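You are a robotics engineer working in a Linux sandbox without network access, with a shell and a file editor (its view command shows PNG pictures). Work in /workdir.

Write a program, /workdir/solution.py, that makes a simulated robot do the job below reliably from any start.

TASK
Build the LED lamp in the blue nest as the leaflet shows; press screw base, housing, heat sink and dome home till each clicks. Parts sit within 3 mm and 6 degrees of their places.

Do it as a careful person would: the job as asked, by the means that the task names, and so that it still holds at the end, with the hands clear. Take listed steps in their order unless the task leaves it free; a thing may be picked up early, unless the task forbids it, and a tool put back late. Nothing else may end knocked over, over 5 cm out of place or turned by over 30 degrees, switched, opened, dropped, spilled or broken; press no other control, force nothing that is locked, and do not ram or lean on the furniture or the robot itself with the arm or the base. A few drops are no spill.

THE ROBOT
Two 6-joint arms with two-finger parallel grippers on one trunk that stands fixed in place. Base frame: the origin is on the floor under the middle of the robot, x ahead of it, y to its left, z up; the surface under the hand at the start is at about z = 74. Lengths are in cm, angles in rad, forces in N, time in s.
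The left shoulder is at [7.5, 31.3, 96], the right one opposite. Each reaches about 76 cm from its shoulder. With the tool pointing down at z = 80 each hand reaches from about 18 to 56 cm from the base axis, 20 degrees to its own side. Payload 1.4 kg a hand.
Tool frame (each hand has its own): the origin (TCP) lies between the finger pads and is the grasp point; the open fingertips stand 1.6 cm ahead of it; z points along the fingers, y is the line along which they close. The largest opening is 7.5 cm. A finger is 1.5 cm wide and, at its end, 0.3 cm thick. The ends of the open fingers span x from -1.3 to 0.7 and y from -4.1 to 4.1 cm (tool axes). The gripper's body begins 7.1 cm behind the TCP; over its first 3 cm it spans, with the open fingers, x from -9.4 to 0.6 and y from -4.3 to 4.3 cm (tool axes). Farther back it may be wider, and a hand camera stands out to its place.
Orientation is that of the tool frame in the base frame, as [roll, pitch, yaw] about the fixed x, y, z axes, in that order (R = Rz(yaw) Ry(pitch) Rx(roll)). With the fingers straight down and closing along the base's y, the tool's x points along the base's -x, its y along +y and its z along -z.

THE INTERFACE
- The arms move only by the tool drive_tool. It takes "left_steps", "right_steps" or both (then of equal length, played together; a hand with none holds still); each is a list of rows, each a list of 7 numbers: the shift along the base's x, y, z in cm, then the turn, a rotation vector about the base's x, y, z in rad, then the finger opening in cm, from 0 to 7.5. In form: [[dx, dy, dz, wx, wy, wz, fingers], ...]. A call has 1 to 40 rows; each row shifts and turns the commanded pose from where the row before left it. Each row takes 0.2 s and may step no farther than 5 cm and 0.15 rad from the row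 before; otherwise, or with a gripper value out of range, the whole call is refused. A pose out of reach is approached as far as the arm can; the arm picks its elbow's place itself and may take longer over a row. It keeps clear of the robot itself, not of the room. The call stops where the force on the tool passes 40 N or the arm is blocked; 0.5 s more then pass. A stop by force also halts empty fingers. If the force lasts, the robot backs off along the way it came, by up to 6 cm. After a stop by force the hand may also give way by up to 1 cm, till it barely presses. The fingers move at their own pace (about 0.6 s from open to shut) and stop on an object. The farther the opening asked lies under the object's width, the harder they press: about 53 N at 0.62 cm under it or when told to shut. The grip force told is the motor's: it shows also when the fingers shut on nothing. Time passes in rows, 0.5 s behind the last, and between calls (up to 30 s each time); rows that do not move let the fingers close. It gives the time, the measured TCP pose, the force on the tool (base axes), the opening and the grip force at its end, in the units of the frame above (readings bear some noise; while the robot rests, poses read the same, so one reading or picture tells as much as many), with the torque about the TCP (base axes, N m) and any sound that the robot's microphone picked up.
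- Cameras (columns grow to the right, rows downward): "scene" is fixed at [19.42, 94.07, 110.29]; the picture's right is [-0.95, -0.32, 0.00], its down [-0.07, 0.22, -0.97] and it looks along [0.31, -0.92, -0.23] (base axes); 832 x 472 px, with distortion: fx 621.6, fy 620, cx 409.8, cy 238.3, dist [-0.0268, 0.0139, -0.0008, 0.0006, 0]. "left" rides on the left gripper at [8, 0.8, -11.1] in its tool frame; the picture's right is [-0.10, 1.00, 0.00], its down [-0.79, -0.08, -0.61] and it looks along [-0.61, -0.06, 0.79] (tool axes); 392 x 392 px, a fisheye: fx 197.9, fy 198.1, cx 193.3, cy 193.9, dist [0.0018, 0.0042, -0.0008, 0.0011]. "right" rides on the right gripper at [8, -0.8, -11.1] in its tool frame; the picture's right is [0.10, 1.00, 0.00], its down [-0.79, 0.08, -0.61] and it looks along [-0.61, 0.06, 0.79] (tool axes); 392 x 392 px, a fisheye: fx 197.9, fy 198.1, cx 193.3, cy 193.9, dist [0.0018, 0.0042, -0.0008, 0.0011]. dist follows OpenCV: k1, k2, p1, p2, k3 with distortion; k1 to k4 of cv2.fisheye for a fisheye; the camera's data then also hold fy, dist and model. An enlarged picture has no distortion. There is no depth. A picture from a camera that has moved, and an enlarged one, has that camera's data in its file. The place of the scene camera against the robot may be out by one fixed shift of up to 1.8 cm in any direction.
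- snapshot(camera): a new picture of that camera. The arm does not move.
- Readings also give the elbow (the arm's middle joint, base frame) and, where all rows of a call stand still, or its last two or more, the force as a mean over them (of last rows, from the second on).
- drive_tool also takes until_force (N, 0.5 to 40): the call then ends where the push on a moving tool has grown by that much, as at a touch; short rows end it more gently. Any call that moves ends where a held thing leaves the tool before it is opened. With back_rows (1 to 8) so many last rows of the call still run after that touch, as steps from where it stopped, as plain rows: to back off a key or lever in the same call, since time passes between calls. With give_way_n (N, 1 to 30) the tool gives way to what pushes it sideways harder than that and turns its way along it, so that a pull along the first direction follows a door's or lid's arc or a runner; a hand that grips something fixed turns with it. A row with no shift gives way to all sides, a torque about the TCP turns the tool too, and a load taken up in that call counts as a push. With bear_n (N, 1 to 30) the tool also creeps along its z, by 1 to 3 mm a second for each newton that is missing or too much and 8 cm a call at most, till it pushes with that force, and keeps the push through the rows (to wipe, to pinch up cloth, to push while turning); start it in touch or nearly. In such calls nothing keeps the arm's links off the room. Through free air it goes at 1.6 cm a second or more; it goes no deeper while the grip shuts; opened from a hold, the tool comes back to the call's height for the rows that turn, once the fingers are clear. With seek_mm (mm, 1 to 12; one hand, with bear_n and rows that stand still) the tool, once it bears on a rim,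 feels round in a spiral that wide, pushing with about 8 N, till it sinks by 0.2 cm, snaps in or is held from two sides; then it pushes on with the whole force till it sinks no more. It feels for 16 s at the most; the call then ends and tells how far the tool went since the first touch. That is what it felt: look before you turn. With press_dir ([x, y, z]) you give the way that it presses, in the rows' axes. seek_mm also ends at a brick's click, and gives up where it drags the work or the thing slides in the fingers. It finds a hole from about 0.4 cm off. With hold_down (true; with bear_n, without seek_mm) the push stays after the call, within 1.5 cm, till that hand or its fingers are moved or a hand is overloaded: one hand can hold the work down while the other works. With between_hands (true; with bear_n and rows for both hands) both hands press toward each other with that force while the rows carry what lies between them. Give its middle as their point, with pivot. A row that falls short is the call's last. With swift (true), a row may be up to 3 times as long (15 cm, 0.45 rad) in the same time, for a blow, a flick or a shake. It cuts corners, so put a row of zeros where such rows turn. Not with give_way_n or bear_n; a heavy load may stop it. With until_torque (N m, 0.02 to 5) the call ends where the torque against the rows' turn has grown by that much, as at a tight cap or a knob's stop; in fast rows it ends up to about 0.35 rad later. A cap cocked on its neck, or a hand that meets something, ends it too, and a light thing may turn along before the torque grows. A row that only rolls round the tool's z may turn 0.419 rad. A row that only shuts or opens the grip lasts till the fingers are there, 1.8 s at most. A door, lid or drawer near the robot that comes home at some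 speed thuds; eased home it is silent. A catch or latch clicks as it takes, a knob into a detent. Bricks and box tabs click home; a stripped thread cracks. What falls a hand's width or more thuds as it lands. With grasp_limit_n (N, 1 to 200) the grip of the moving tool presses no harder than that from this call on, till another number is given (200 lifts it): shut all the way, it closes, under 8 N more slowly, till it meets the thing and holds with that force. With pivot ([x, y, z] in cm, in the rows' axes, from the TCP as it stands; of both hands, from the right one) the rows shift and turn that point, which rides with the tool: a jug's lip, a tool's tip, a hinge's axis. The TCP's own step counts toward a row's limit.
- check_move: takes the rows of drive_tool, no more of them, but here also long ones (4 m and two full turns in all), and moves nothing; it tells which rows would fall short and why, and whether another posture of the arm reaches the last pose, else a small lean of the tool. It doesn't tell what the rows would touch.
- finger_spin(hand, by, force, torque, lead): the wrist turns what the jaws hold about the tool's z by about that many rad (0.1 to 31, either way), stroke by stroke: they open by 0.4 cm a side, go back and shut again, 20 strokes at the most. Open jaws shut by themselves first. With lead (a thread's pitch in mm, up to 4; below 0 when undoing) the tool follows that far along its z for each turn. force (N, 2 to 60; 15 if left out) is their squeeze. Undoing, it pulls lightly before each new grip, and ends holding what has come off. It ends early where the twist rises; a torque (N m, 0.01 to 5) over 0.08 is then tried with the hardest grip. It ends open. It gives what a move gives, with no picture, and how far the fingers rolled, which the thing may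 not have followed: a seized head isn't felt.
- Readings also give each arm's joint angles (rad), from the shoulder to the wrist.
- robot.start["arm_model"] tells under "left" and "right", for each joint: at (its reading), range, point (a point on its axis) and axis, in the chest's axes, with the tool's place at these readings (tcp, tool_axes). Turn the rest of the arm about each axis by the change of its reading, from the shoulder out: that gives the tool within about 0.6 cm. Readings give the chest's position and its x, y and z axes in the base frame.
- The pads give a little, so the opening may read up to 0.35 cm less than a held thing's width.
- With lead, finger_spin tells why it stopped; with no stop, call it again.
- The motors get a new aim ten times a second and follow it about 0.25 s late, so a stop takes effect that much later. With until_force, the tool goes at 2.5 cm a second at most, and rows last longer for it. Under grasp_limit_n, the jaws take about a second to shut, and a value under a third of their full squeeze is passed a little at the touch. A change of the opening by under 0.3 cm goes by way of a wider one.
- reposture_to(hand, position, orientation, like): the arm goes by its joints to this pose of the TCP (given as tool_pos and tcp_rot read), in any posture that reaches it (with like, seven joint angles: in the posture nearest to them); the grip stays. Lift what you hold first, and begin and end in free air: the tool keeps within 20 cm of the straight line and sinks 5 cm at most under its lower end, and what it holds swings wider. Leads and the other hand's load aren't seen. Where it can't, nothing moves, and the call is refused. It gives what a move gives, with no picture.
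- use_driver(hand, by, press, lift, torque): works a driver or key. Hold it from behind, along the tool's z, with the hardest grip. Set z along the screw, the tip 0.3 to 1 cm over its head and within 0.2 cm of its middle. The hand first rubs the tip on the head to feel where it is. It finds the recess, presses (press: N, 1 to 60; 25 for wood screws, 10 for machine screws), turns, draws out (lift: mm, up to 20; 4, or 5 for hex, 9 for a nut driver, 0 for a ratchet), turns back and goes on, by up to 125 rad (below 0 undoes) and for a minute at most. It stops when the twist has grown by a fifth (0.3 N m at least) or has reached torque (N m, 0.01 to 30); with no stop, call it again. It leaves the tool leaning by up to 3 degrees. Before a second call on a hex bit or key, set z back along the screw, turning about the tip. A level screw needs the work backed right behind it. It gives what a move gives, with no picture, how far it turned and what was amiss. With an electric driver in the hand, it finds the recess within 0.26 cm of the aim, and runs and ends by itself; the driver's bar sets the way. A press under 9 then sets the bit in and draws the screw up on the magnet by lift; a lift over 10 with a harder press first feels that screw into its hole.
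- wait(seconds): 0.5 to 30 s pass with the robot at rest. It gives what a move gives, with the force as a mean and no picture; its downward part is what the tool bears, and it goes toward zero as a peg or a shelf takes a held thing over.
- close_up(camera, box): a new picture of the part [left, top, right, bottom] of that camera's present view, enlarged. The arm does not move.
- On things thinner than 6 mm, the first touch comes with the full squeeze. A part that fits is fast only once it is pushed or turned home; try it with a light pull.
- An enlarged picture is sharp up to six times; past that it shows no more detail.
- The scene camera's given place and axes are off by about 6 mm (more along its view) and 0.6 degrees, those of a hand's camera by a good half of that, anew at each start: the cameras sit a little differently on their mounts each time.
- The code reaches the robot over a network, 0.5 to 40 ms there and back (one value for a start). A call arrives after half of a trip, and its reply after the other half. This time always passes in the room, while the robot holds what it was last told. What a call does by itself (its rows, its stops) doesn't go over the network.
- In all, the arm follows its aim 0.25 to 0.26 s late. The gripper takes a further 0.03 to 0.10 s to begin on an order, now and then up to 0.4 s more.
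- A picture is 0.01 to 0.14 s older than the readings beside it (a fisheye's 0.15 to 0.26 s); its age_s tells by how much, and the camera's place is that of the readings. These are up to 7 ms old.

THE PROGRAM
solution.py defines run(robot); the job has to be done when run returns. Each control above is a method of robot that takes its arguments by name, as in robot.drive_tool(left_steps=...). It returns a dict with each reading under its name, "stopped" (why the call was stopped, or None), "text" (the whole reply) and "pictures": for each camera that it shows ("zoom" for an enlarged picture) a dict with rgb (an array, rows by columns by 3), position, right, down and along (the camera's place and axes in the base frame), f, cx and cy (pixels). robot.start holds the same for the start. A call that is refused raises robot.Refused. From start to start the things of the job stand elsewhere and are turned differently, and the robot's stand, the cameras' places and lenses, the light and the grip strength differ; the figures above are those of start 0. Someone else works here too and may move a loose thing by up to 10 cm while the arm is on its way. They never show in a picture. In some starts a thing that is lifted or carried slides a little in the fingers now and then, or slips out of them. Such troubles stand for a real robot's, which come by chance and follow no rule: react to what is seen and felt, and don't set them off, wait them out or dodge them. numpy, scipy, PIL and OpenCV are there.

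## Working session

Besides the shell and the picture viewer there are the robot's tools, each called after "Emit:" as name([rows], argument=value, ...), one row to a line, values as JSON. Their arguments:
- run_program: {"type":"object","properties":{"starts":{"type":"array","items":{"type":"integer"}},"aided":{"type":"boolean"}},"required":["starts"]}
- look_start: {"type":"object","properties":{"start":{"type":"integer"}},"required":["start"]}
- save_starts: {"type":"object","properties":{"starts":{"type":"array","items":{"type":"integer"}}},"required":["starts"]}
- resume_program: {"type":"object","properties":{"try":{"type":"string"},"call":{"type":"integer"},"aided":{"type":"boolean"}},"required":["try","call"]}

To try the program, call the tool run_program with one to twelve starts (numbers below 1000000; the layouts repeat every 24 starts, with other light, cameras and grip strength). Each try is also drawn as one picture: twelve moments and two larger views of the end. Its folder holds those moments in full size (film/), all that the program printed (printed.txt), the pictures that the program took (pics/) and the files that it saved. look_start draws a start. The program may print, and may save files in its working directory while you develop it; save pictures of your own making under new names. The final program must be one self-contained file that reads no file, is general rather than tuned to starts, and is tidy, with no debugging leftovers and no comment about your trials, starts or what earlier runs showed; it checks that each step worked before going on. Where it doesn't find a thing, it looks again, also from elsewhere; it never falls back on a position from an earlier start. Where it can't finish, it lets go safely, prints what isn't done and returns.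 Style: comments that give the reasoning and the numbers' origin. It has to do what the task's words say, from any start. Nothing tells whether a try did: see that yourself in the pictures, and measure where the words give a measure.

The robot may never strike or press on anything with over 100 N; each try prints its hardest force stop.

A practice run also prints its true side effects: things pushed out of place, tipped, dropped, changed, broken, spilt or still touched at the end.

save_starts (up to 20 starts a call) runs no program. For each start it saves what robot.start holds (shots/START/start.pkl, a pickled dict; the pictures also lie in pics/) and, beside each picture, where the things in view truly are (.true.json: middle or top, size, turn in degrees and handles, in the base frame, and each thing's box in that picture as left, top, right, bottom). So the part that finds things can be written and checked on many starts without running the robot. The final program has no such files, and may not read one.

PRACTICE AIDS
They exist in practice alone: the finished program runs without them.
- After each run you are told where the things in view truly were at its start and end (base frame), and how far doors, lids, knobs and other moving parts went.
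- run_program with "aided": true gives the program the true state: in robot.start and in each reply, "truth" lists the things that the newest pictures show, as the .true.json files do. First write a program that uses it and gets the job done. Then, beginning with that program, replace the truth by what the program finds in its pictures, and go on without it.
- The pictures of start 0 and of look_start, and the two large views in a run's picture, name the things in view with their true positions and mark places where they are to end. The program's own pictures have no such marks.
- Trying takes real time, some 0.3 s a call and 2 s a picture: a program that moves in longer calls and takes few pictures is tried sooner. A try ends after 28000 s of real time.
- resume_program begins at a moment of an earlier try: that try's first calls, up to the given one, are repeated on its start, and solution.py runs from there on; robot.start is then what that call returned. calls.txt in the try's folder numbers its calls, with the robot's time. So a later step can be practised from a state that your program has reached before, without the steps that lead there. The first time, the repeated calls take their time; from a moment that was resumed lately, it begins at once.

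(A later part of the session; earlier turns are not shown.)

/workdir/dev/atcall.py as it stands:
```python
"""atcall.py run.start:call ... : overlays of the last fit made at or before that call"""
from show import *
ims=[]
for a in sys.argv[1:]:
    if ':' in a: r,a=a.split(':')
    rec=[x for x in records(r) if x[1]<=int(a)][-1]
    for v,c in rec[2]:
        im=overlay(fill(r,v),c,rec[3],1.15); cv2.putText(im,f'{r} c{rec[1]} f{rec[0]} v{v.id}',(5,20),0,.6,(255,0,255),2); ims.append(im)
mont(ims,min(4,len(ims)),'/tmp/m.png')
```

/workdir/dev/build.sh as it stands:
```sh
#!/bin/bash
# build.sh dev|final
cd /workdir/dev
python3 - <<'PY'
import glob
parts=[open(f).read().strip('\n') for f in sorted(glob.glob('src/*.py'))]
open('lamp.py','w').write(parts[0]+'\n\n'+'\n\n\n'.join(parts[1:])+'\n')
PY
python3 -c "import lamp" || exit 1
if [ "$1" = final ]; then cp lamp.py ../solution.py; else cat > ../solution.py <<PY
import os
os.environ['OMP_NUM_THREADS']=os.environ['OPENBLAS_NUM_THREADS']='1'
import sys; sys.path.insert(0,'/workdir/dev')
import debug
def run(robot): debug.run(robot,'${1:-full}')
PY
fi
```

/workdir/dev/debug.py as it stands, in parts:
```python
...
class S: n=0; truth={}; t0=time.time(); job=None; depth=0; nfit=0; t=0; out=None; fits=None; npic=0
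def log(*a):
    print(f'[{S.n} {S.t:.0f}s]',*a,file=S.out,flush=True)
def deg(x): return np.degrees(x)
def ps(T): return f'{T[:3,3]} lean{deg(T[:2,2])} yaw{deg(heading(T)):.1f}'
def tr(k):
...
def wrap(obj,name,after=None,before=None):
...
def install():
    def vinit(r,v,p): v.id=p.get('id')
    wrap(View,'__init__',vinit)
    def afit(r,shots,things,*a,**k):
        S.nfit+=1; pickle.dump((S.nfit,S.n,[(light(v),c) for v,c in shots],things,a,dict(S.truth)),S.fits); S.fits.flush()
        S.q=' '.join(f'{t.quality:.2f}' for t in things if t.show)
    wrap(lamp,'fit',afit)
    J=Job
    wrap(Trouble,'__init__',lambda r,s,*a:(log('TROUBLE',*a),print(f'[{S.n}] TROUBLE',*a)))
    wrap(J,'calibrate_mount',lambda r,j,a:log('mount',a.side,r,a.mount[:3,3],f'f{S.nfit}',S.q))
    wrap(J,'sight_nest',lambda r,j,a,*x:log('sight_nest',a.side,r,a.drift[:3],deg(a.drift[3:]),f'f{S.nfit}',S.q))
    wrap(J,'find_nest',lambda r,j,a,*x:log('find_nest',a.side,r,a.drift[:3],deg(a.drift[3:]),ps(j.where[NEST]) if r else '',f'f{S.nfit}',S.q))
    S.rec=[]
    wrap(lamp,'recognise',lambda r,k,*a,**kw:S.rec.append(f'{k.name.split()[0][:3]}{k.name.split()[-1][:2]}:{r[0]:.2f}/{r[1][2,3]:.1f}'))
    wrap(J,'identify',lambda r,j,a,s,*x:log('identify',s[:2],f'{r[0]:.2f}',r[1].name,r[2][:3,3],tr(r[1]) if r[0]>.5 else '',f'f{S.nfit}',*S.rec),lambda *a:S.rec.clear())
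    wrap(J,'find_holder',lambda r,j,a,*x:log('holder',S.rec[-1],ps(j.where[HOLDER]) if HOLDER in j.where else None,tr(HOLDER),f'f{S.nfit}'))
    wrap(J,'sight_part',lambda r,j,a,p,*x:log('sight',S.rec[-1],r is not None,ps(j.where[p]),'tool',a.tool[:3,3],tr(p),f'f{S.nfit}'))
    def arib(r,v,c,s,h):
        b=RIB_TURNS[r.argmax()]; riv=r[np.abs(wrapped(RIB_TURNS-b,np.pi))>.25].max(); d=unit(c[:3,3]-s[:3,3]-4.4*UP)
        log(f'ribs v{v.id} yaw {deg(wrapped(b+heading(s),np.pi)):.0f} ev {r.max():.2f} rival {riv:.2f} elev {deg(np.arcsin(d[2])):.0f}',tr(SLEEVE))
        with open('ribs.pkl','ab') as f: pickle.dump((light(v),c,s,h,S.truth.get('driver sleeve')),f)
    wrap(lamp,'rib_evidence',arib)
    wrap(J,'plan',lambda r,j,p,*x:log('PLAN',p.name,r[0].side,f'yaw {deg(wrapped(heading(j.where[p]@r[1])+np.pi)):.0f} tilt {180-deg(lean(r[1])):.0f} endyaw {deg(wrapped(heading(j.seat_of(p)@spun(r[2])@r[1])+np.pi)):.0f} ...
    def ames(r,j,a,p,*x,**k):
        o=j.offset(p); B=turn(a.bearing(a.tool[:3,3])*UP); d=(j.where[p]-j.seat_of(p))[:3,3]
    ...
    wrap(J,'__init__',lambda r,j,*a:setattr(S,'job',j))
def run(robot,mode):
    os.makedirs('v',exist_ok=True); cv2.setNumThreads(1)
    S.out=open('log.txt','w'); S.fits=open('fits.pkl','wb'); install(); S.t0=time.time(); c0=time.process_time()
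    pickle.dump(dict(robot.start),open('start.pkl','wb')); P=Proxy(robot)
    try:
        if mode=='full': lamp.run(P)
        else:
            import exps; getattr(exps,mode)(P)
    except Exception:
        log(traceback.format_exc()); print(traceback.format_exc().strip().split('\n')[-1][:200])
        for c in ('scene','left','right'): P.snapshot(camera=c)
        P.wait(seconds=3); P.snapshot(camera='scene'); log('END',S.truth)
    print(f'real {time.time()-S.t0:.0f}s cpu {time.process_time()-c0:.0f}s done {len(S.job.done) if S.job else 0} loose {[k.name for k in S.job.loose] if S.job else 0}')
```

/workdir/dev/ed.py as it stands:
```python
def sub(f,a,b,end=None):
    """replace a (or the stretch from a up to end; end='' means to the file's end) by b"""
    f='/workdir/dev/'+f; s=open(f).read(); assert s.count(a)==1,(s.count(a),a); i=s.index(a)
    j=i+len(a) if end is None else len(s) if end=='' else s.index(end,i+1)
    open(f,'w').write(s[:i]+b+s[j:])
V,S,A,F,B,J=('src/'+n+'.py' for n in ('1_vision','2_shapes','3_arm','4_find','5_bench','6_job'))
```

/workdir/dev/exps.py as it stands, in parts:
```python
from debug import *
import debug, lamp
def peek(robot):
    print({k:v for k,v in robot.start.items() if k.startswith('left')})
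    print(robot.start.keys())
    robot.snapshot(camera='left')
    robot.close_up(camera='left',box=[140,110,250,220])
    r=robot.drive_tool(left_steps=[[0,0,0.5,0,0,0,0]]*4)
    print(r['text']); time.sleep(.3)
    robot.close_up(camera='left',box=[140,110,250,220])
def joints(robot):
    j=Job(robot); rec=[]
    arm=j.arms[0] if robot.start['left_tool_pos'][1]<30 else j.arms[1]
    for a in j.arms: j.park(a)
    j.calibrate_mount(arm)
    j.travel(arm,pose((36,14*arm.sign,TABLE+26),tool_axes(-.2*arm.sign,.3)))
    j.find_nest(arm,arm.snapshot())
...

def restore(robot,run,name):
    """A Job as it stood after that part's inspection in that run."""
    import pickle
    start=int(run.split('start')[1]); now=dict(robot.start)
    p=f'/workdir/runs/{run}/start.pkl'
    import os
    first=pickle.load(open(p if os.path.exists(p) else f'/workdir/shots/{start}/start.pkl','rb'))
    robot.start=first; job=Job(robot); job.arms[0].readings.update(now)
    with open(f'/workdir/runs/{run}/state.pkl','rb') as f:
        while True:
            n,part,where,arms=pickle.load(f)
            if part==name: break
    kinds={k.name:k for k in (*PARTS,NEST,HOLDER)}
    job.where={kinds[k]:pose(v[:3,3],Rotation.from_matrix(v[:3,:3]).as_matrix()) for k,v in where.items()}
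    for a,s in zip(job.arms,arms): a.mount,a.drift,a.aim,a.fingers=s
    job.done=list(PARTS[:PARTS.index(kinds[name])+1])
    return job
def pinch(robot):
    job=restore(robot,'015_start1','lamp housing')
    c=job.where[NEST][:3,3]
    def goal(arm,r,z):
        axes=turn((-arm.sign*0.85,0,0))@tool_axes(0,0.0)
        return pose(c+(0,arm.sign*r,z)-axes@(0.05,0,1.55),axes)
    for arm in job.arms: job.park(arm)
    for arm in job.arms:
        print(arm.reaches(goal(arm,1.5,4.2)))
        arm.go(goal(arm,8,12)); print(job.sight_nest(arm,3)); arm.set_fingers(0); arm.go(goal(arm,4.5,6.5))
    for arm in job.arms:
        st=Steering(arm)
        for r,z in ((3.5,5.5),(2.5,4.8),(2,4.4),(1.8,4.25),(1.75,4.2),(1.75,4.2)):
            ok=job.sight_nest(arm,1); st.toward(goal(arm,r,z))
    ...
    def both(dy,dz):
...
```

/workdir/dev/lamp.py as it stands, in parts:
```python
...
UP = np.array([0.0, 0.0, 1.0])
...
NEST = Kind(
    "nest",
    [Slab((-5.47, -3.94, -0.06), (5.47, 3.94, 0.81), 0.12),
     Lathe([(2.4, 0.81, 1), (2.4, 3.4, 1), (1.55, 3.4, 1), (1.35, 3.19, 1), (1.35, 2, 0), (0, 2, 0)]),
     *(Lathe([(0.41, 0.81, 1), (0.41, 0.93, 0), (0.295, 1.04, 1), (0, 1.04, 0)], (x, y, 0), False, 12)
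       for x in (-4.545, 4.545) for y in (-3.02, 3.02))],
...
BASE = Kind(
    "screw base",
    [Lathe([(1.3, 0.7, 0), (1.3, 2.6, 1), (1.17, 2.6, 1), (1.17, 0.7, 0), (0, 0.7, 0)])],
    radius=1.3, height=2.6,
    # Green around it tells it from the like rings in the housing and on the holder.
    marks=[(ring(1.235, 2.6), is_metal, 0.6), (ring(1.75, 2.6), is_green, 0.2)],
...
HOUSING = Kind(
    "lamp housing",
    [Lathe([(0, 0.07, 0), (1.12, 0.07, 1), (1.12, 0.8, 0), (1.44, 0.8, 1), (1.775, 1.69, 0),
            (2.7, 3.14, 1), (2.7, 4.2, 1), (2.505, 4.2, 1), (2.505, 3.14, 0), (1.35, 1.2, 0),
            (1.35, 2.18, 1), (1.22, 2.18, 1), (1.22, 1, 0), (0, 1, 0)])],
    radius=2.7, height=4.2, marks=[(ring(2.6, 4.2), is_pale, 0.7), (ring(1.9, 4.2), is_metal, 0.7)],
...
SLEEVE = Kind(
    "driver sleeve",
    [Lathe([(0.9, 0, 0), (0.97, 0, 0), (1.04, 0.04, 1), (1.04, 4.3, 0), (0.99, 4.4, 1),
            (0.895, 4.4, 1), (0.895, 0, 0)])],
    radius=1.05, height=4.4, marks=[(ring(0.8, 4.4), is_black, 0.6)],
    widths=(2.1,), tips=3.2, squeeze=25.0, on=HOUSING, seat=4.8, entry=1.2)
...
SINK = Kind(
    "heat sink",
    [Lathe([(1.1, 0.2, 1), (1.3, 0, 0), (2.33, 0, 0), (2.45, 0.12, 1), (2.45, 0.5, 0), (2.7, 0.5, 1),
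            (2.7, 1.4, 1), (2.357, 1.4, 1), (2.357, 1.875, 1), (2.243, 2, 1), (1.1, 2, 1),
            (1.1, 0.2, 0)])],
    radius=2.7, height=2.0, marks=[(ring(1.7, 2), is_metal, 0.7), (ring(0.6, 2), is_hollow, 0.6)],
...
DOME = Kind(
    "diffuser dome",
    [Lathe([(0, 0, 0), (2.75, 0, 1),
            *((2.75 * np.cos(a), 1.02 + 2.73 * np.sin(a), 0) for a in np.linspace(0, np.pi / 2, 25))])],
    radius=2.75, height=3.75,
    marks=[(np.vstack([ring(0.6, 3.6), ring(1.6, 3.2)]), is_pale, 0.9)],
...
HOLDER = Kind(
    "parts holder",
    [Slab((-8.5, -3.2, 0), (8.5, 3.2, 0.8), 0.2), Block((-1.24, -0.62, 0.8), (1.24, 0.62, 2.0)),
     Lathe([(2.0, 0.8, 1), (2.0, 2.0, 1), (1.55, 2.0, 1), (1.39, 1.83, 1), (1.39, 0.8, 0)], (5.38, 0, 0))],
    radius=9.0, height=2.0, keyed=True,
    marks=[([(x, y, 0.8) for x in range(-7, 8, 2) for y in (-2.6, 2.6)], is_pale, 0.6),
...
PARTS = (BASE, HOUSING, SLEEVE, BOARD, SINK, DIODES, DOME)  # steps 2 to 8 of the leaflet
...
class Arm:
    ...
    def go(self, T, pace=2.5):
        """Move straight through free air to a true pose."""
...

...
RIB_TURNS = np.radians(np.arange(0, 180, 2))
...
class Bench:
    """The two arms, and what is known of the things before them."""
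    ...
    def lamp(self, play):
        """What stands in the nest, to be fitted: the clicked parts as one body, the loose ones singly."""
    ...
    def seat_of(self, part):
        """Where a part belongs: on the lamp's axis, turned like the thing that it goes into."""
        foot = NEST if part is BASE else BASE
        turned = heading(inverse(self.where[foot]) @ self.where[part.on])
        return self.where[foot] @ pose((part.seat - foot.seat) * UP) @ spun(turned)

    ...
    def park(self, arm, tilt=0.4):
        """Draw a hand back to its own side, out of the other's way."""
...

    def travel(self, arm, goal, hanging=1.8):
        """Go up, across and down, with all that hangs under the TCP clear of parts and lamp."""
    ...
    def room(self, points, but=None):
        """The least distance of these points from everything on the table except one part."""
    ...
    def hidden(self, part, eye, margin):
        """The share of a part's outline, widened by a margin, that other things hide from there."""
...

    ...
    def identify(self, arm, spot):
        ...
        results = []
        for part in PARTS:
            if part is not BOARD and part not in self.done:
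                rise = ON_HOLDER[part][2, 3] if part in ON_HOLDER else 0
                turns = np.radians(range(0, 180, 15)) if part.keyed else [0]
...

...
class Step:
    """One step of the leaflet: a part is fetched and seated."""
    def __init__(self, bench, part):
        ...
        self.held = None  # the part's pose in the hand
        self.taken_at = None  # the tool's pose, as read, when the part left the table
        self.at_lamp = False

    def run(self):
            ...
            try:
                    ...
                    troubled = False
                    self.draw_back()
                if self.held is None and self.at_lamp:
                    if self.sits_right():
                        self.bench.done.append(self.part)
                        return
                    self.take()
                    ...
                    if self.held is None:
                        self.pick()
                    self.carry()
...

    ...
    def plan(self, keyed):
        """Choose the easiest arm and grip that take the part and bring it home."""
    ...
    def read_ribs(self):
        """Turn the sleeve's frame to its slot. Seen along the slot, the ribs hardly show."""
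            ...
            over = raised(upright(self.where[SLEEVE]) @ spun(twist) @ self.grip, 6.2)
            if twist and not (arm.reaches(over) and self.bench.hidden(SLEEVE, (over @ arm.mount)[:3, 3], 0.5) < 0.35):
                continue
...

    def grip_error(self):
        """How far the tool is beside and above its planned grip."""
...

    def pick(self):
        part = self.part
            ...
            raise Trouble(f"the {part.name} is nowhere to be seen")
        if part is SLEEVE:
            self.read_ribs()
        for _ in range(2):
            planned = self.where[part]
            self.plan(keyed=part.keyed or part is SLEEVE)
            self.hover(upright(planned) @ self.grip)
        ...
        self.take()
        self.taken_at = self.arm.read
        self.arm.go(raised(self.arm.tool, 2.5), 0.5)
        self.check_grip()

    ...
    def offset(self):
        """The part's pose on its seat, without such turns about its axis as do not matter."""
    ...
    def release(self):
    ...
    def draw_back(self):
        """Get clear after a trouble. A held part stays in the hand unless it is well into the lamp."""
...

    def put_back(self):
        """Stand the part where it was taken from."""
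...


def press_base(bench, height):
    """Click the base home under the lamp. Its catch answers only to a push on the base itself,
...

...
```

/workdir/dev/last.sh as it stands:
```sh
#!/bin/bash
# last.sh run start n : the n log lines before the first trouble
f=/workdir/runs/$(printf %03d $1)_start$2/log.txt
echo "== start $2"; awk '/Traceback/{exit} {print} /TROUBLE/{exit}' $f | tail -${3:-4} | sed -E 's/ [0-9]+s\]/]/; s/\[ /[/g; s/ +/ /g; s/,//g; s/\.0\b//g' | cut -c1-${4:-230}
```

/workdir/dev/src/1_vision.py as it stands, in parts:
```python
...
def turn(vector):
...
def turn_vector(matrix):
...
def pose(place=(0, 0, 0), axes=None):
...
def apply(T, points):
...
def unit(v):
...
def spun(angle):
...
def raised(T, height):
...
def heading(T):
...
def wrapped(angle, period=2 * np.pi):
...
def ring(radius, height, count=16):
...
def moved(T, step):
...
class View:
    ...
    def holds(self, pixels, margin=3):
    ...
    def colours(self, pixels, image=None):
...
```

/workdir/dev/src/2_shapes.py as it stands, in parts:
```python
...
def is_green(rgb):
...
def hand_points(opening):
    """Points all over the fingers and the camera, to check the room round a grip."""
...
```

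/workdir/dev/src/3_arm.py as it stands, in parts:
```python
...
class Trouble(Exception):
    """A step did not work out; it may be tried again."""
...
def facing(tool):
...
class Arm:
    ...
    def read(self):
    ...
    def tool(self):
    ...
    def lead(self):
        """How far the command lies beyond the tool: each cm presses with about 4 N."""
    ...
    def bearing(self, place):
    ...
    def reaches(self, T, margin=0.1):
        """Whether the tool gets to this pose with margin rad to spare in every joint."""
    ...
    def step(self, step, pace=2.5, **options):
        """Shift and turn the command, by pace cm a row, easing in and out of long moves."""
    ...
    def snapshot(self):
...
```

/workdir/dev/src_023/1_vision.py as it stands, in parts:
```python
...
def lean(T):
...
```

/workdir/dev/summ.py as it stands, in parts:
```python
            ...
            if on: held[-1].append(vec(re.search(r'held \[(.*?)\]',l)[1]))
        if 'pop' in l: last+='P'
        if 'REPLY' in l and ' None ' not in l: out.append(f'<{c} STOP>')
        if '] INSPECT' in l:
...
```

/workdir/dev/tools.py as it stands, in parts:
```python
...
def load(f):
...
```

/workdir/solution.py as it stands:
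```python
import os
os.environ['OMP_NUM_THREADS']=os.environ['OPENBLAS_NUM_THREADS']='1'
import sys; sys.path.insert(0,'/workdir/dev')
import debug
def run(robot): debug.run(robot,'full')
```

```bash
cd /workdir/dev; python3 - <<'E'
s=open('debug.py').read()
i=s.index("    wrap(J,'sight_part'"); j=s.index("def run(robot,mode)")
new='''    wrap(Step,'sight',lambda r,j,*x:log('sight',S.rec[-1],ps(j.where[j.part]),'tool',j.arm.tool[:3,3],tr(j.part),f'f{S.nfit}'))
    def arib(r,v,c,s,h):
        b=RIB_TURNS[r.argmax()]; riv=r[np.abs(wrapped(RIB_TURNS-b,np.pi))>.25].max(); d=unit(c[:3,3]-s[:3,3]-4.4*UP)
        log(f'ribs v{v.id} yaw {deg(wrapped(b+heading(s),np.pi)):.0f} ev {r.max():.2f} rival {riv:.2f} elev {deg(np.arcsin(d[2])):.0f}',tr(SLEEVE))
    wrap(lamp,'rib_evidence',arib)
    wrap(Step,'plan',lambda r,j,*x,**k:log('PLAN',j.part.name,j.arm.side,f'yaw {deg(facing(j.where[j.part]@j.grip)):.0f} tilt {180-deg(lean(j.grip)):.0f} endyaw {deg(facing(j.bench.seat_of(j.part)@spun(j.end)@j.grip)):.0f}'))
    def ames(r,j,*x,**k):
        a,p,b=j.arm,j.part,j.bench
        o=j.offset(); B=turn(a.bearing(a.tool[:3,3])*UP)
        log('meas',(b.seat_of(p)[:3,:3]@(o[:3,3]*(1,1,0))@B)[:2],f'h{o[2,3]:.2f}','rot',deg(turn_vector(o[:3,:3])).round(1).tolist(),'lead',(a.aim-a.read)[:3,3]@B,'F',(np.array(a.readings[a.side+'_contact_force'])@B).round(0).tolist(),'held',(inverse(a.tool)@j.where[p])[:3,3],f'o{a.opening:.2f}',f'L{deg(lean(j.where[BASE])):.1f}',f'f{S.nfit}',S.q,tr(p))
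    wrap(Step,'measure',ames)
    wrap(Step,'match',lambda r,j,*x:r or log('NOMATCH',*x,f'f{S.nfit}',S.q))
    wrap(Step,'pick',lambda r,j:log('PICKED',j.part.name,j.arm.opening,j.arm.readings[j.arm.side+'_finger_force']))
    wrap(Step,'release',None,lambda j:log('RELEASE',j.part.name))
    def aset(r,j,*x): S.off=j.offset()
    wrap(Step,'measure',aset)
    def ains(r,j):
        o,p=S.off,j.part; log(f'INSPECT {p.name} {r} off{o[:3,3]} rot{deg(turn_vector(o[:3,:3]))} {ps(inverse(j.where[NEST])@j.where[p])} {tr(p)}')
        with open('state.pkl','ab') as f: pickle.dump((S.n,p.name,{k.name:v for k,v in j.where.items()},[(x.mount,x.drift,x.aim,x.fingers,x.drift_at_nest) for x in j.bench.arms],[k.name for k in j.bench.caught]),f)
    wrap(Step,'sits_right',ains)
    wrap(lamp,'press_base',lambda r,j,h:log('PRESSED',h,[] if BASE in j.caught else 'no'),lambda j,h:log('PRESS',h))
    wrap(Step,'take',lambda r,j:log('TOOK',j.part.name,np.array(j.grip_error()),j.arm.opening))
    wrap(Step,'reach_round',lambda r,j:log('ROUND',j.part.name,np.array(j.grip_error())))
    wrap(J,'__init__',lambda r,j,*a:setattr(S,'job',j))
'''
s=s[:i]+new+s[j:]
s=s.replace("J=Job","J=Bench").replace("loose {[k.name for k in S.job.loose] if S.job else 0}","")
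s=s.replace("S.q=' '.join(f'{t.quality:.2f}' for t in things if t.show)","""S.q=' '.join(f'{t.quality:.2f}' for t in things if t.show)
        if len(shots)==2: S.q=' '.join(f'{m:.0f}/{n:.0f}' for m,n in np.vstack([things[0].tally,shots[0][1].tally+shots[1][1].tally-things[0].tally]))""")
s=s.replace("(log('TROUBLE',*a),print(f'[{S.n}] TROUBLE',*a))","log('TROUBLE',*a)")
open('debug.py','w').write(s)
s=open('summ.py').read()
s=s.replace("        if 'pop' in l: last+='P'","        if 'pop' in l: last+='P'\n        if 'NOMATCH' in l: last+='n'")
open('summ.py','w').write(s)
s=open('exps.py').read()
i=s.index("def restore"); j=s.index("def pinch(")
open('exps_old.py','w').write(s)
open('exps.py','w').write('''from debug import *
def lampz(t): return ' '.join(f"{x['name'].split()[-1]} {x['centre']} t{x['tilt']}" for x in t if x['name'] in ('screw base','lamp housing'))
def restore(robot,run,name):
    """A Bench as it stood after that part's inspection in that run."""
    now=dict(robot.start)
    robot.start=pickle.load(open(f'/workdir/runs/{run}/start.pkl','rb')); job=Bench(robot); job.arms[0].readings.update(now)
    with open(f'/workdir/runs/{run}/state.pkl','rb') as f:
        while True:
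            n,part,where,arms,caught=pickle.load(f)
            if part==name: break
    kinds={k.name:k for k in (*PARTS,NEST,HOLDER)}
    job.where.update({kinds[k]:v for k,v in where.items()}); job.caught={kinds[k] for k in caught}
    for a,s in zip(job.arms,arms): a.mount,a.drift,a.aim,a.fingers,a.drift_at_nest=s
    job.done=list(PARTS[:PARTS.index(kinds[name])+1])
    return job
''')
E
cat > planmap.py <<'E'
from tools import *
from multiprocessing import Pool
class R: start=pickle.load(open('/workdir/runs/023_start24/start.pkl','rb'))
def one(a):
    pi,nx,ny,dx,dy,yaw=a; part=PARTS[pi]; b=Bench(R)
    b.where[NEST]=pose((nx,ny,74))@spun(-np.pi/2)
    for p in PARTS[:pi]: b.where[p]=b.seat_of(p); b.done.append(p)
    b.where[part]=pose((nx+dx,ny+dy,74))@spun(yaw); s=Step(b,part)
    try: s.plan(part.keyed or part is SLEEVE)
    except Trouble: return '  ----   '
    T=b.where[part]@s.grip
    return f"{s.arm.side[0]}{np.degrees(facing(T)):4.0f}/{180-np.degrees(lean(T)):.0f} r{min(b.room(apply(T,hand_points(max(part.widths)+1.8)),part),9):.1f} h{b.hidden(part,(T@s.arm.mount)[:3,3],0):.1f}"
if __name__=='__main__':
    P=Pool(2)
    for pi in (1,2,4,6):
        r=PARTS[pi].radius+.1
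        pos=[(3.94+r,0),(3.94+r,1.1),(3.94+r,3),(3.94+r,6),(6+r,0),(0,5.5+r),(-3.94-r,0),(-3.94-r,3)]
        t=time.time(); print(PARTS[pi].name,*P.map(one,[(pi,51,5,dx,dy,0.7) for dx,dy in pos]),f'{time.time()-t:.0f}s',sep=' | ')
E
OMP_NUM_THREADS=1 python3 planmap.py
```

```text
multiprocessing.pool.RemoteTraceback: 
"""
Traceback (most recent call last):
  File "/workdir/dev/planmap.py", line 12, in one
    return f"{s.arm.side[0]}{np.degrees(facing(T)):4.0f}/{180-np.degrees(lean(T)):.0f} r{min(b.room(apply(T,hand_points(max(part.widths)+1.8)),part),9):.1f} h{b.hidden(part,(T@s.arm.mount)[:3,3],0):.1f}"
                                                                         ^^^^
NameError: name 'lean' is not defined. Did you mean: 'len'?
"""

The above exception was the direct cause of the following exception:

Traceback (most recent call last):
  File "/workdir/dev/planmap.py", line 18, in <module>
    t=time.time(); print(PARTS[pi].name,*P.map(one,[(pi,51,5,dx,dy,0.7) for dx,dy in pos]),f'{time.time()-t:.0f}s',sep=' | ')
                                         ~~~~~^^^^^^^^^^^^^^^^^^^^^^^^^^^^^^^^^^^^^^^^^^^^
NameError: name 'lean' is not defined
```

```bash
cd /workdir/dev; echo "def lean(T): return np.arccos(np.clip(T[2,2],-1,1))" >> tools.py; sed -i 's/^def deg(x)/def lean(T): return np.arccos(np.clip(T[2,2],-1,1))\ndef deg(x)/' debug.py; grep -n "lean(" src/*.py; OMP_NUM_THREADS=1 python3 planmap.py; cat > names.py <<'E'
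"""undefined or unused names in lamp.py"""
import ast,builtins,re
src=open('/workdir/dev/lamp.py').read(); tree=ast.parse(src)
defined=set(dir(builtins))
for n in ast.walk(tree):
    if isinstance(n,(ast.FunctionDef,ast.ClassDef)): defined.add(n.name)
    if isinstance(n,ast.Name) and not isinstance(n.ctx,ast.Load): defined.add(n.id)
    if isinstance(n,ast.arg): defined.add(n.arg)
    if isinstance(n,ast.alias): defined.add(n.asname or n.name)
    if isinstance(n,ast.ExceptHandler): defined.add(n.name)
print('undefined',{n.id for n in ast.walk(tree) if isinstance(n,ast.Name)}-defined)
print('unused',[d for d in defined-set(dir(builtins)) if d and len(re.findall(r'\b'+d+r'\b',src))<2])
print('long',[i+1 for i,l in enumerate(src.split('\n')) if len(l)>115])
E
python3 names.py
```

```text
lamp housing | l -26/27 r1.7 h0.1 | l -25/27 r1.7 h0.0 | l -23/27 r1.4 h0.0 | l -20/27 r1.7 h0.0 | l -25/33 r2.3 h0.0 | l -20/27 r1.7 h0.0 | l -33/27 r1.7 h0.0 | l -30/27 r1.9 h0.0 | 0s
driver sleeve |   ----    |   ----    | l -94/45 r0.6 h0.0 | l -51/27 r1.3 h0.0 | l -26/27 r0.9 h0.0 | l -52/33 r1.2 h0.0 | r   1/33 r1.3 h0.0 | l -49/33 r1.3 h0.0 | 2s
heat sink | l -26/27 r0.0 h0.1 | l -15/27 r0.2 h0.1 | l  -3/27 r0.4 h0.0 | l  10/27 r1.7 h0.0 | l -25/33 r1.3 h0.0 | l -80/33 r1.2 h0.0 | l  -3/33 r1.3 h0.0 | l -20/33 r1.3 h0.0 | 1s
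diffuser dome | l -26/27 r0.0 h0.2 | l -15/27 r0.3 h0.2 | l  -3/27 r0.5 h0.0 | l  10/27 r1.5 h0.0 | l -25/33 r1.3 h0.0 | l -80/39 r1.2 h0.0 | l  -3/39 r1.2 h0.0 | l -20/33 r1.2 h0.0 | 1s
undefined set()
unused []
long [1280]
```

```bash
cd /workdir/dev; python3 - <<'E'
from ed import *
sub(J,"        self.draw_back()\n        if self.held is not None:\n            self.put_back()\n        raise Trouble(f\"the {self.part.name} could not be seated\")\n",'''        self.let_go()
        raise Trouble(f"the {self.part.name} could not be seated")

    def set_aside(self):
        """Move the part to the nearest bare spot where the growing lamp will not be in the way."""
        try:
            self.pick(keyed=False)
            self.arm.go(raised(self.arm.tool, 8))
            view, back = self.arm.snapshot(), inverse(self.arm.camera)
            here, nest = self.where[self.part][:3, 3], self.where[NEST][:3, 3]
            for shift in np.vstack([ring(far, 0, 24) for far in range(3, 20)]):
                patch = here + shift + np.vstack([ring(r, 0) for r in (1, 2.5, self.part.radius + 3)])
                pixels = view.pixels(apply(back, patch))
                if (shift[0] < 2 and np.linalg.norm(here + shift - nest) > 10
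                        and view.holds(pixels).all() and is_green(view.colours(pixels)).all()):
                    self.put_down(shift)
                    return
        except Trouble as trouble:
            print(f"Trouble: {trouble}.")
        self.let_go()
''')
sub(J,"    def pick(self):","    def pick(self, keyed):")
sub(J,"        if part is SLEEVE:\n            self.read_ribs()","        if keyed and part is SLEEVE:\n            self.read_ribs()")
sub(J,"            self.plan(keyed=part.keyed or part is SLEEVE)","            self.plan(keyed)")
sub(J,"                        self.pick()","                        self.pick(keyed=self.part.keyed or self.part is SLEEVE)")
sub(J,"        self.taken_at = self.arm.read\n","        self.taken_at = self.arm.read, self.where[part]\n")
sub(J,"  # the tool's pose, as read, when the part left the table","  # the tool's pose, as read, and the part's when it left the table")
sub(J,"    def put_back(self):",'''    def put_down(self, shift):
        """Stand the part on the table, this far from where it was taken."""
        arm, (read, stood) = self.arm, self.taken_at
        self.bench.park(self.watcher)
        over = pose(shift + 1.5 * UP) @ moved(read, arm.drift)
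        self.bench.travel(arm, over, hanging=np.linalg.norm(self.held[:3, 3]))
        for _ in range(12):
            if arm.lead[2] > -0.8:  # about 2 N more than friction
                arm.step(np.r_[-0.3 * UP, 0, 0, 0])
        self.where[self.part] = pose(shift) @ stood
        self.release()

    def let_go(self):
        self.draw_back()
        if self.held is not None:
            self.put_down(np.zeros(3))


''',"def press_base")
sub(J,"    for part in PARTS:\n        Step(bench, part).run()\n",'''    Step(bench, BASE).run()
    for part in (SLEEVE, SINK, DOME):
        # Within 2.5 cm behind the housing, a part would be out of the fingers' reach.
        away = (bench.where[part] - bench.where[NEST])[:2, 3] if part in bench.where else np.zeros(2)
        if away[0] > 0 and np.linalg.norm(away) < HOUSING.radius + 2.5 + part.radius:
            Step(bench, part).set_aside()
    for part in PARTS[1:]:
        Step(bench, part).run()
''')
sub(B,"        turned = heading(inverse(self.where[foot]) @ self.where[part.on])\n","        turned = heading(inverse(self.where[foot]) @ self.where[part.on]) if part.on in self.done else 0.0\n")
sub(J,"            if twist and not (arm.reaches(over) and self.bench.hidden(SLEEVE, (over @ arm.mount)[:3, 3], 0.5) < 0.35):","            hidden = self.bench.hidden(SLEEVE, (over @ arm.mount)[:3, 3], 0.5)\n            if twist and (hidden > 0.35 or not arm.reaches(over)):")
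E
sed -i "s/wrap(Step,'pick',lambda r,j:/wrap(Step,'pick',lambda r,j,*a:/" debug.py; ./build.sh full; python3 names.py
```

```text
undefined set()
unused []
long []
```

Emit:
run_program(starts=[24,28,31,32,35,51], aided=true)

```text
start 24: the program ran to its end; ended at 325 s after 345 calls; force stops 0; side effects: none; picture: runs/025_start24/film.png
truly, at the start (base frame, cm): driver sleeve middle [56.1, 6.1, 76.2], turned -142.0 degrees; driver board middle [52.2, 27.2, 77.7], turned -110.0 degrees; diode board middle [53.9, 32.1, 76.3], turned -110.0 degrees; screw base middle [32.2, 14.1, 75.3], turned 134.0 degrees; lamp housing middle [46.1, 13.4, 76.1], turned 85.0 degrees; heat sink middle [37.6, -4.6, 75.0], turned -111.0 degrees; diffuser dome middle [44.8, -16.3, 75.9], turned -89.0 degrees; parts holder middle [52.2, 27.2, 75.0], turned -110.0 degrees
truly, at the end (base frame, cm): driver sleeve middle [51.0, 5.0, 81.1], turned -86.0 degrees; driver board middle [48.1, 27.8, 75.0], turned -116.0 degrees; diode board middle [53.9, 32.1, 76.3], turned -110.0 degrees; screw base middle [51.0, 5.0, 77.4], turned 132.0 degrees; lamp housing middle [51.0, 5.0, 80.0], turned 82.0 degrees; heat sink middle [37.6, -4.6, 75.0], turned -111.0 degrees; diffuser dome middle [44.8, -16.3, 75.9], turned -89.0 degrees; parts holder middle [52.1, 27.2, 75.0], turned -110.0 degrees
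Trouble: the screw base is not where it was seen.
Trouble: the nest is not to be seen.
Trouble: the nest is not to be seen.
Trouble: the nest is not to be seen.
Trouble: the nest is not to be seen.
Trouble: the nest is not to be seen.
Trouble: the nest is not to be seen.
Trouble: the nest is not to be seen.
Trouble: the nest is not to be seen.
Trouble: the nest is not to be seen.
Trouble: the nest is not to be seen.
Stopped: the driver board could not be seated.
Not home: screw base, driver board, heat sink, diode board, diffuser dome.
real 405s cpu 35s done 3

start 28: the program ran to its end; ended at 761 s after 739 calls; force stops 0; side effects: none; picture: runs/025_start28/film.png
truly, at the start (base frame, cm): driver sleeve middle [52.2, -5.6, 76.2], turned -127.0 degrees; driver board middle [45.6, 32.3, 77.7], turned -101.0 degrees; diode board middle [46.6, 37.4, 76.3], turned -101.0 degrees; screw base middle [64.2, 6.4, 75.3], turned -175.0 degrees; lamp housing middle [40.6, 12.1, 76.1], turned 91.0 degrees; heat sink middle [38.6, -13.6, 75.0], turned 59.0 degrees; diffuser dome middle [57.7, 6.1, 75.9], turned 18.0 degrees; parts holder middle [45.6, 32.3, 75.0], turned -101.0 degrees
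truly, at the end (base frame, cm): driver sleeve middle [51.0, 10.0, 81.0], turned -62.0 degrees; diode board middle [51.0, 10.0, 84.1], turned -63.0 degrees; screw base middle [51.0, 10.0, 77.3], turned -149.0 degrees; lamp housing middle [51.0, 10.0, 79.9], turned 122.0 degrees; heat sink middle [51.0, 10.0, 82.5], turned 103.0 degrees; diffuser dome middle [51.0, 10.0, 84.8], turned 48.0 degrees; parts holder middle [45.4, 32.2, 75.0], turned -102.0 degrees
Trouble: the right arm was stopped: stopped in row 10 (right hand): the held thing left the tool; the commanded pose is now the measured one.
Trouble: the heat sink has slipped out of the fingers.
The lamp is built; all four catches hold.
real 823s cpu 50s done 7

start 31: the program ran to its end; ended at 492 s after 482 calls; force stops 0; side effects: none; picture: runs/025_start31/film.png
truly, at the start (base frame, cm): driver sleeve middle [39.8, 11.0, 76.2], turned -155.0 degrees; driver board middle [54.0, 19.7, 77.7], turned -118.0 degrees; diode board middle [56.4, 24.3, 76.3], turned -118.0 degrees; screw base middle [54.2, -20.7, 75.3], turned -148.0 degrees; lamp housing middle [40.1, -24.2, 76.1], turned -67.0 degrees; heat sink middle [46.2, -13.0, 75.0], turned -129.0 degrees; diffuser dome middle [30.8, 2.6, 75.9], turned -105.0 degrees
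truly, at the end (base frame, cm): driver sleeve middle [46.0, 0.0, 81.0], turned -96.0 degrees; driver board middle [46.0, -0.1, 81.7], turned 84.0 degrees; diode board middle [46.0, -0.1, 84.1], turned -96.0 degrees; screw base middle [46.0, 0.0, 77.3], turned -129.0 degrees; lamp housing middle [46.0, 0.0, 79.9], turned -47.0 degrees; heat sink middle [46.0, 0.0, 82.5], turned -122.0 degrees; diffuser dome middle [46.0, 0.0, 84.8], turned -100.0 degrees; parts holder middle [54.0, 19.7, 75.0], turned -118.0 degrees
The lamp is built; all four catches hold.
real 561s cpu 37s done 7

start 32: the program ran to its end; ended at 547 s after 551 calls; force stops 0; side effects: none; picture: runs/025_start32/film.png
truly, at the start (base frame, cm): driver sleeve middle [55.2, 3.8, 76.2], turned -13.0 degrees; driver board middle [49.0, 24.4, 77.7], turned -90.0 degrees; diode board middle [49.0, 29.6, 76.3], turned -90.0 degrees; screw base middle [56.4, 24.3, 75.3], turned 88.0 degrees; lamp housing middle [34.6, -8.5, 76.1], turned 50.0 degrees; heat sink middle [54.0, -17.3, 75.0], turned -99.0 degrees; diffuser dome middle [47.6, -8.5, 75.9], turned 100.0 degrees; parts holder middle [49.0, 24.4, 75.0], turned -90.0 degrees
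truly, at the end (base frame, cm): driver sleeve middle [46.0, 5.0, 81.0], turned -87.0 degrees; driver board middle [46.0, 4.9, 81.7], turned -87.0 degrees; diode board middle [46.1, 5.0, 84.1], turned -89.0 degrees; screw base middle [46.0, 5.0, 77.3], turned 77.0 degrees; lamp housing middle [46.0, 5.0, 79.9], turned 60.0 degrees; heat sink middle [46.0, 5.0, 82.5], turned -68.0 degrees; diffuser dome middle [46.0, 5.0, 84.8], turned 118.0 degrees; parts holder middle [48.9, 24.4, 75.0], turned -89.0 degrees
Trouble: the lamp housing is not where it was seen.
Trouble: the driver board is not where it was seen.
The lamp is built; all four catches hold.
real 625s cpu 48s done 7

start 35: the program ran to its end; ended at 330 s after 304 calls; force stops 0; side effects: none; picture: runs/025_start35/film.png
truly, at the start (base frame, cm): driver sleeve middle [53.2, -33.8, 76.2], turned -72.0 degrees; driver board middle [35.1, 15.6, 77.7], turned -57.0 degrees; diode board middle [32.2, 19.9, 76.3], turned -57.0 degrees; screw base middle [31.0, -16.4, 75.3], turned -35.0 degrees; lamp housing middle [54.1, -25.9, 76.1], turned 111.0 degrees; heat sink middle [53.2, 6.9, 75.0], turned 127.0 degrees; diffuser dome middle [54.8, -11.8, 75.9], turned -88.0 degrees; parts holder middle [35.1, 15.6, 75.0], turned -57.0 degrees
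truly, at the end (base frame, cm): driver sleeve middle [53.2, -33.8, 76.2], turned -72.0 degrees; driver board middle [35.1, 15.6, 77.7], turned -57.0 degrees; diode board middle [32.2, 19.9, 76.3], turned -57.0 degrees; screw base middle [46.0, -5.0, 77.3], turned -52.0 degrees; lamp housing middle [54.1, -25.9, 76.1], turned 111.0 degrees; heat sink middle [53.2, 6.9, 75.0], turned 127.0 degrees; diffuser dome middle [54.8, -11.8, 75.9], turned -88.0 degrees; parts holder middle [35.1, 15.6, 75.0], turned -57.0 degrees
Trouble: the lamp housing is not where it was seen.
Trouble: the lamp housing is not where it was seen.
Trouble: the lamp housing is not where it was seen.
Trouble: the lamp housing is not where it was seen.
Trouble: the lamp housing is not where it was seen.
Trouble: the lamp housing is not where it was seen.
Trouble: the lamp housing is not where it was seen.
Trouble: the lamp housing is not where it was seen.
Trouble: the lamp housing is not where it was seen.
Trouble: the lamp housing is not where it was seen.
Stopped: the lamp housing could not be seated.
Not home: lamp housing, driver sleeve, driver board, heat sink, diode board, diffuser dome.
real 386s cpu 80s done 1

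start 51: the program ran to its end; ended at 505 s after 499 calls; force stops 0; side effects: none; picture: runs/025_start51/film.png
truly, at the start (base frame, cm): driver sleeve middle [29.4, -26.7, 76.2], turned 151.0 degrees; driver board middle [53.2, 12.6, 77.7], turned -123.0 degrees; diode board middle [56.0, 17.0, 76.3], turned -123.0 degrees; screw base middle [42.0, 8.7, 75.3], turned 168.0 degrees; lamp housing middle [45.4, -18.2, 76.1], turned 97.0 degrees; heat sink middle [36.6, -14.7, 75.0], turned 82.0 degrees; diffuser dome middle [53.7, -23.1, 75.9], turned 177.0 degrees; parts holder middle [53.2, 12.6, 75.0], turned -123.0 degrees
truly, at the end (base frame, cm): diode board middle [45.9, -5.1, 84.1], turned -81.0 degrees; screw base middle [46.0, -5.0, 77.3], turned 166.0 degrees; lamp housing middle [46.0, -5.0, 79.9], turned 119.0 degrees; heat sink middle [46.0, -5.0, 82.5], turned 95.0 degrees; diffuser dome middle [46.0, -5.0, 84.8], turned -153.0 degrees; parts holder middle [53.1, 12.6, 75.0], turned -123.0 degrees
Trouble: the diffuser dome is not where it was seen.
The lamp is built; all four catches hold.
real 588s cpu 41s done 7
```

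```bash
cd /workdir/dev; python3 summ.py 25; python3 yaws.py 25 28 31 32 51; grep -m2 -B5 "TROUBLE the nest" ../runs/025_start24/log.txt | cut -c1-170 | head -8; ./last.sh 25 35 3; grep -m1 "identify.*housing" ../runs/025_start35/log.txt | cut -c1-130;  grep -B3 -A1 "TROUBLE" ../runs/025_start28/log.txt | cut -c1-250
```

```text
24 <22 T>; bas 5/6; hou 15x2/7P off0.11; sle 9/7; <254 T>; <264 T>; <272 T>; <280 T>; <288 T>; <296 T>; <304 T>; <312 T>; <320 T>; <328 T>; <344 T>
28 bas 8/8nn; hou 14x2/8P; sle 13/22; boa 4/18 off0.14; <371 STOP>; <371 T>; <374 T>; sin 12x2/13; dio 5/9; dom 12/11 off0.12; press!; press
31 bas 7/9; hou 6/9P off0.12; sle 7/7; boa 6/14; sin 7/10; dio 5/8; dom 6/9 off0.10; press
32 bas 6/6; <64 T>; hou 7/13P off0.14; sle 11x2/8nnn; <228 T>; boa 5/13n; sin 14x2/11n; dio 5/6; dom 6/10n off0.10; press
35 bas 8/10; <85 T>; <112 T>; <138 T>; <161 T>; <184 T>; <207 T>; <230 T>; <253 T>; <276 T>; <299 T>; <303 T>
51 bas 4/7; hou 6/7P; sle 8/9; boa 9/14nnn off0.17; sin 10/10; dio 5/9; <377 T>; dom 8/9; press
25.28 R:lamho P:drisl 3 R:drisl P:dribo 3/1 1/1 R:dribo P:heasi R:heasi P:heasi R:heasi P:diobo 1/1/0 R:diobo P:difdo R:difdo PRESS PRESS 32/34/31
25.31 2 R:drisl P:dribo 3/1 1/0 R:dribo P:heasi R:heasi P:diobo 1/1/0 R:diobo P:difdo R:difdo PRESS
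25.32 P:drisl 2 R:drisl R:dribo P:dribo 1/-1 -1/-1 R:dribo P:heasi R:heasi P:diobo -1/0/-1 R:diobo P:difdo R:difdo PRESS
25.51 -1 R:drisl P:dribo -1/1 1/1 3/3 R:dribo P:heasi R:heasi 1/1 P:diobo 1/1/1 R:diobo R:difdo P:difdo R:difdo PRESS 4/5/4
[242 244s] TOOK driver board [ 0.10 -0.04] 0.04
[243 246s] PICKED driver board 0.04 47.1
[249 262s] sight_nest right True [ 0.50 -0.37 -0.40] [-2.89 -0.26 -4.46] f174 0.88
[250 262s] sight_nest left False [-0.53 -0.89  0.41] [-3.54 -2.72 -0.62] f175 0.30
[254 262s] find_nest left False [-0.53 -0.89  0.41] [-3.54 -2.72 -0.62]  f178 0.32
[254 262s] TROUBLE the nest is not to be seen
[259 267s] sight_nest right True [ 0.38 -0.22 -0.47] [-2.97 -0.34 -4.37] f179 0.93
[260 267s] sight_nest left False [-0.53 -0.89  0.41] [-3.54 -2.72 -0.62] f180 0.32
== start 35
[80] INSPECT screw base True off[-0.01 0.01 0.01] rot[0.19 0.24 0.00] [0.00 -0.00 2.00] lean[0.00 0.00] yaw-0 TRUE [46 -5] z76 tilt0 yaw-52
[80] PLAN lamp housing right yaw 4 tilt 27 endyaw 32
[85] TROUBLE the lamp housing is not where it was seen
[9 9s] identify [ 53.50 -29.75] 0.93 lamp housing [ 52.10 -27.23  74.12] TRUE [54.1, -25.9] z74.0 tilt0 yaw111.0 f15 scrba:0.31/74
[369 347s] TOOK heat sink [ 0.04 -0.04] 5.33
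[370 349s] PICKED heat sink 5.33 35.9
[371 352s] REPLY drive_tool stopped in row 10 (right hand): the held thing left the tool; the commanded pose is now the measured one ['stopped in row 10 (right hand): the held thing left the tool; the commanded pose is now the measured one'] []
[371 352s] TROUBLE the right arm was stopped: stopped in row 10 (right hand): the held thing left the tool; the commanded pose is now the measured one
[374 359s] TROUBLE the heat sink has slipped out of the fingers
[376 363s] RELEASE heat sink
```

```bash
cd /workdir/dev; grep -B2 "TROUBLE" ../runs/025_start{32,51}/log.txt ../runs/025_start24/log.txt -h | head -16| cut -c1-150; grep "sight_nest left" ../runs/025_start24/log.txt | head -12 | cut -c1-100;  python3 atcall.py 025.24:250 254 22 025.35:85 025.32:64 228 025.51:377 025.28:390
```

```text
[59 55s] INSPECT screw base True off[0.01 0.01 0.01] rot[ 0.18 -0.21 -0.00] [0.00 0.00 2.00] lean[0.00 0.00] yaw-0.0 TRUE [46.0, 5.0] z76.0 tilt0 yaw7
[59 55s] PLAN lamp housing right yaw 37 tilt 27 endyaw 40
[64 64s] TROUBLE the lamp housing is not where it was seen
--
[223 202s] INSPECT driver sleeve True off[0.05 0.04 0.04] rot[-0.15 -0.45 -0.55] [0.07 0.10 4.94] lean[-0.43  0.66] yaw-0.5 TRUE [46.1, 4.9] z78.9 til
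[223 202s] PLAN driver board left yaw -90 tilt 27 endyaw -92
[228 213s] TROUBLE the driver board is not where it was seen
--
[372 346s] INSPECT diode board True off[-0.05  0.07  0.00] rot[-0.15  0.04 -0.05] [ 0.10 -0.12  9.51] lean[ 0.22 -0.43] yaw-179.5 TRUE [45.9, -5.1] z8
[372 346s] PLAN diffuser dome right yaw 8 tilt 27 endyaw 32
[377 358s] TROUBLE the diffuser dome is not where it was seen
--
[17 10s] PLAN screw base left yaw -29 tilt 27 endyaw -29
[19 19s] sight scrba:0.98/74.3 [32.63 14.71 74.34] lean[-0.19 -0.07] yaw-0.0 tool [32.25 15.52 84.11] TRUE [32.2, 14.1] z74.0 tilt0 yaw134.0 f54
[22 22s] TROUBLE the screw base is not where it was seen
--
[57 62s] sight_nest left True [-0.69 -0.77  0.46] [-3.29 -2.34 -0.61] f111 0.87
[61 64s] sight_nest left True [-0.65 -0.81  0.52] [-3.33 -2.39 -0.69] f113 0.85
[77 76s] sight_nest left True [-0.54 -0.62  0.44] [-3.31 -2.17 -0.47] f118 0.82
[84 86s] sight_nest left True [-0.65 -1.14  0.51] [-2.90 -1.40 -0.77] f120 0.92
[127 129s] sight_nest left True [ 0.07 -0.26  0.74] [-3.01 -2.57 -0.44] f131 0.95
[145 150s] sight_nest left True [-0.56 -0.64  0.45] [-3.34 -2.32 -0.34] f138 0.83
[149 153s] sight_nest left True [-0.66 -0.82  0.45] [-3.41 -2.29 -0.64] f140 0.83
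[168 166s] sight_nest left True [-0.59 -0.76  0.40] [-3.21 -2.22 -0.46] f146 0.80
[176 175s] sight_nest left True [ 0.30 -0.97  0.91] [-2.26 -1.59 -0.81] f148 0.83
[202 204s] sight_nest left True [-0.49 -0.71  0.49] [-3.63 -2.58 -0.52] f159 0.85
[206 207s] sight_nest left True [-0.57 -0.90  0.48] [-3.58 -2.76 -0.58] f161 0.85
[225 220s] sight_nest left True [-0.53 -0.89  0.41] [-3.54 -2.72 -0.62] f167 0.84
```

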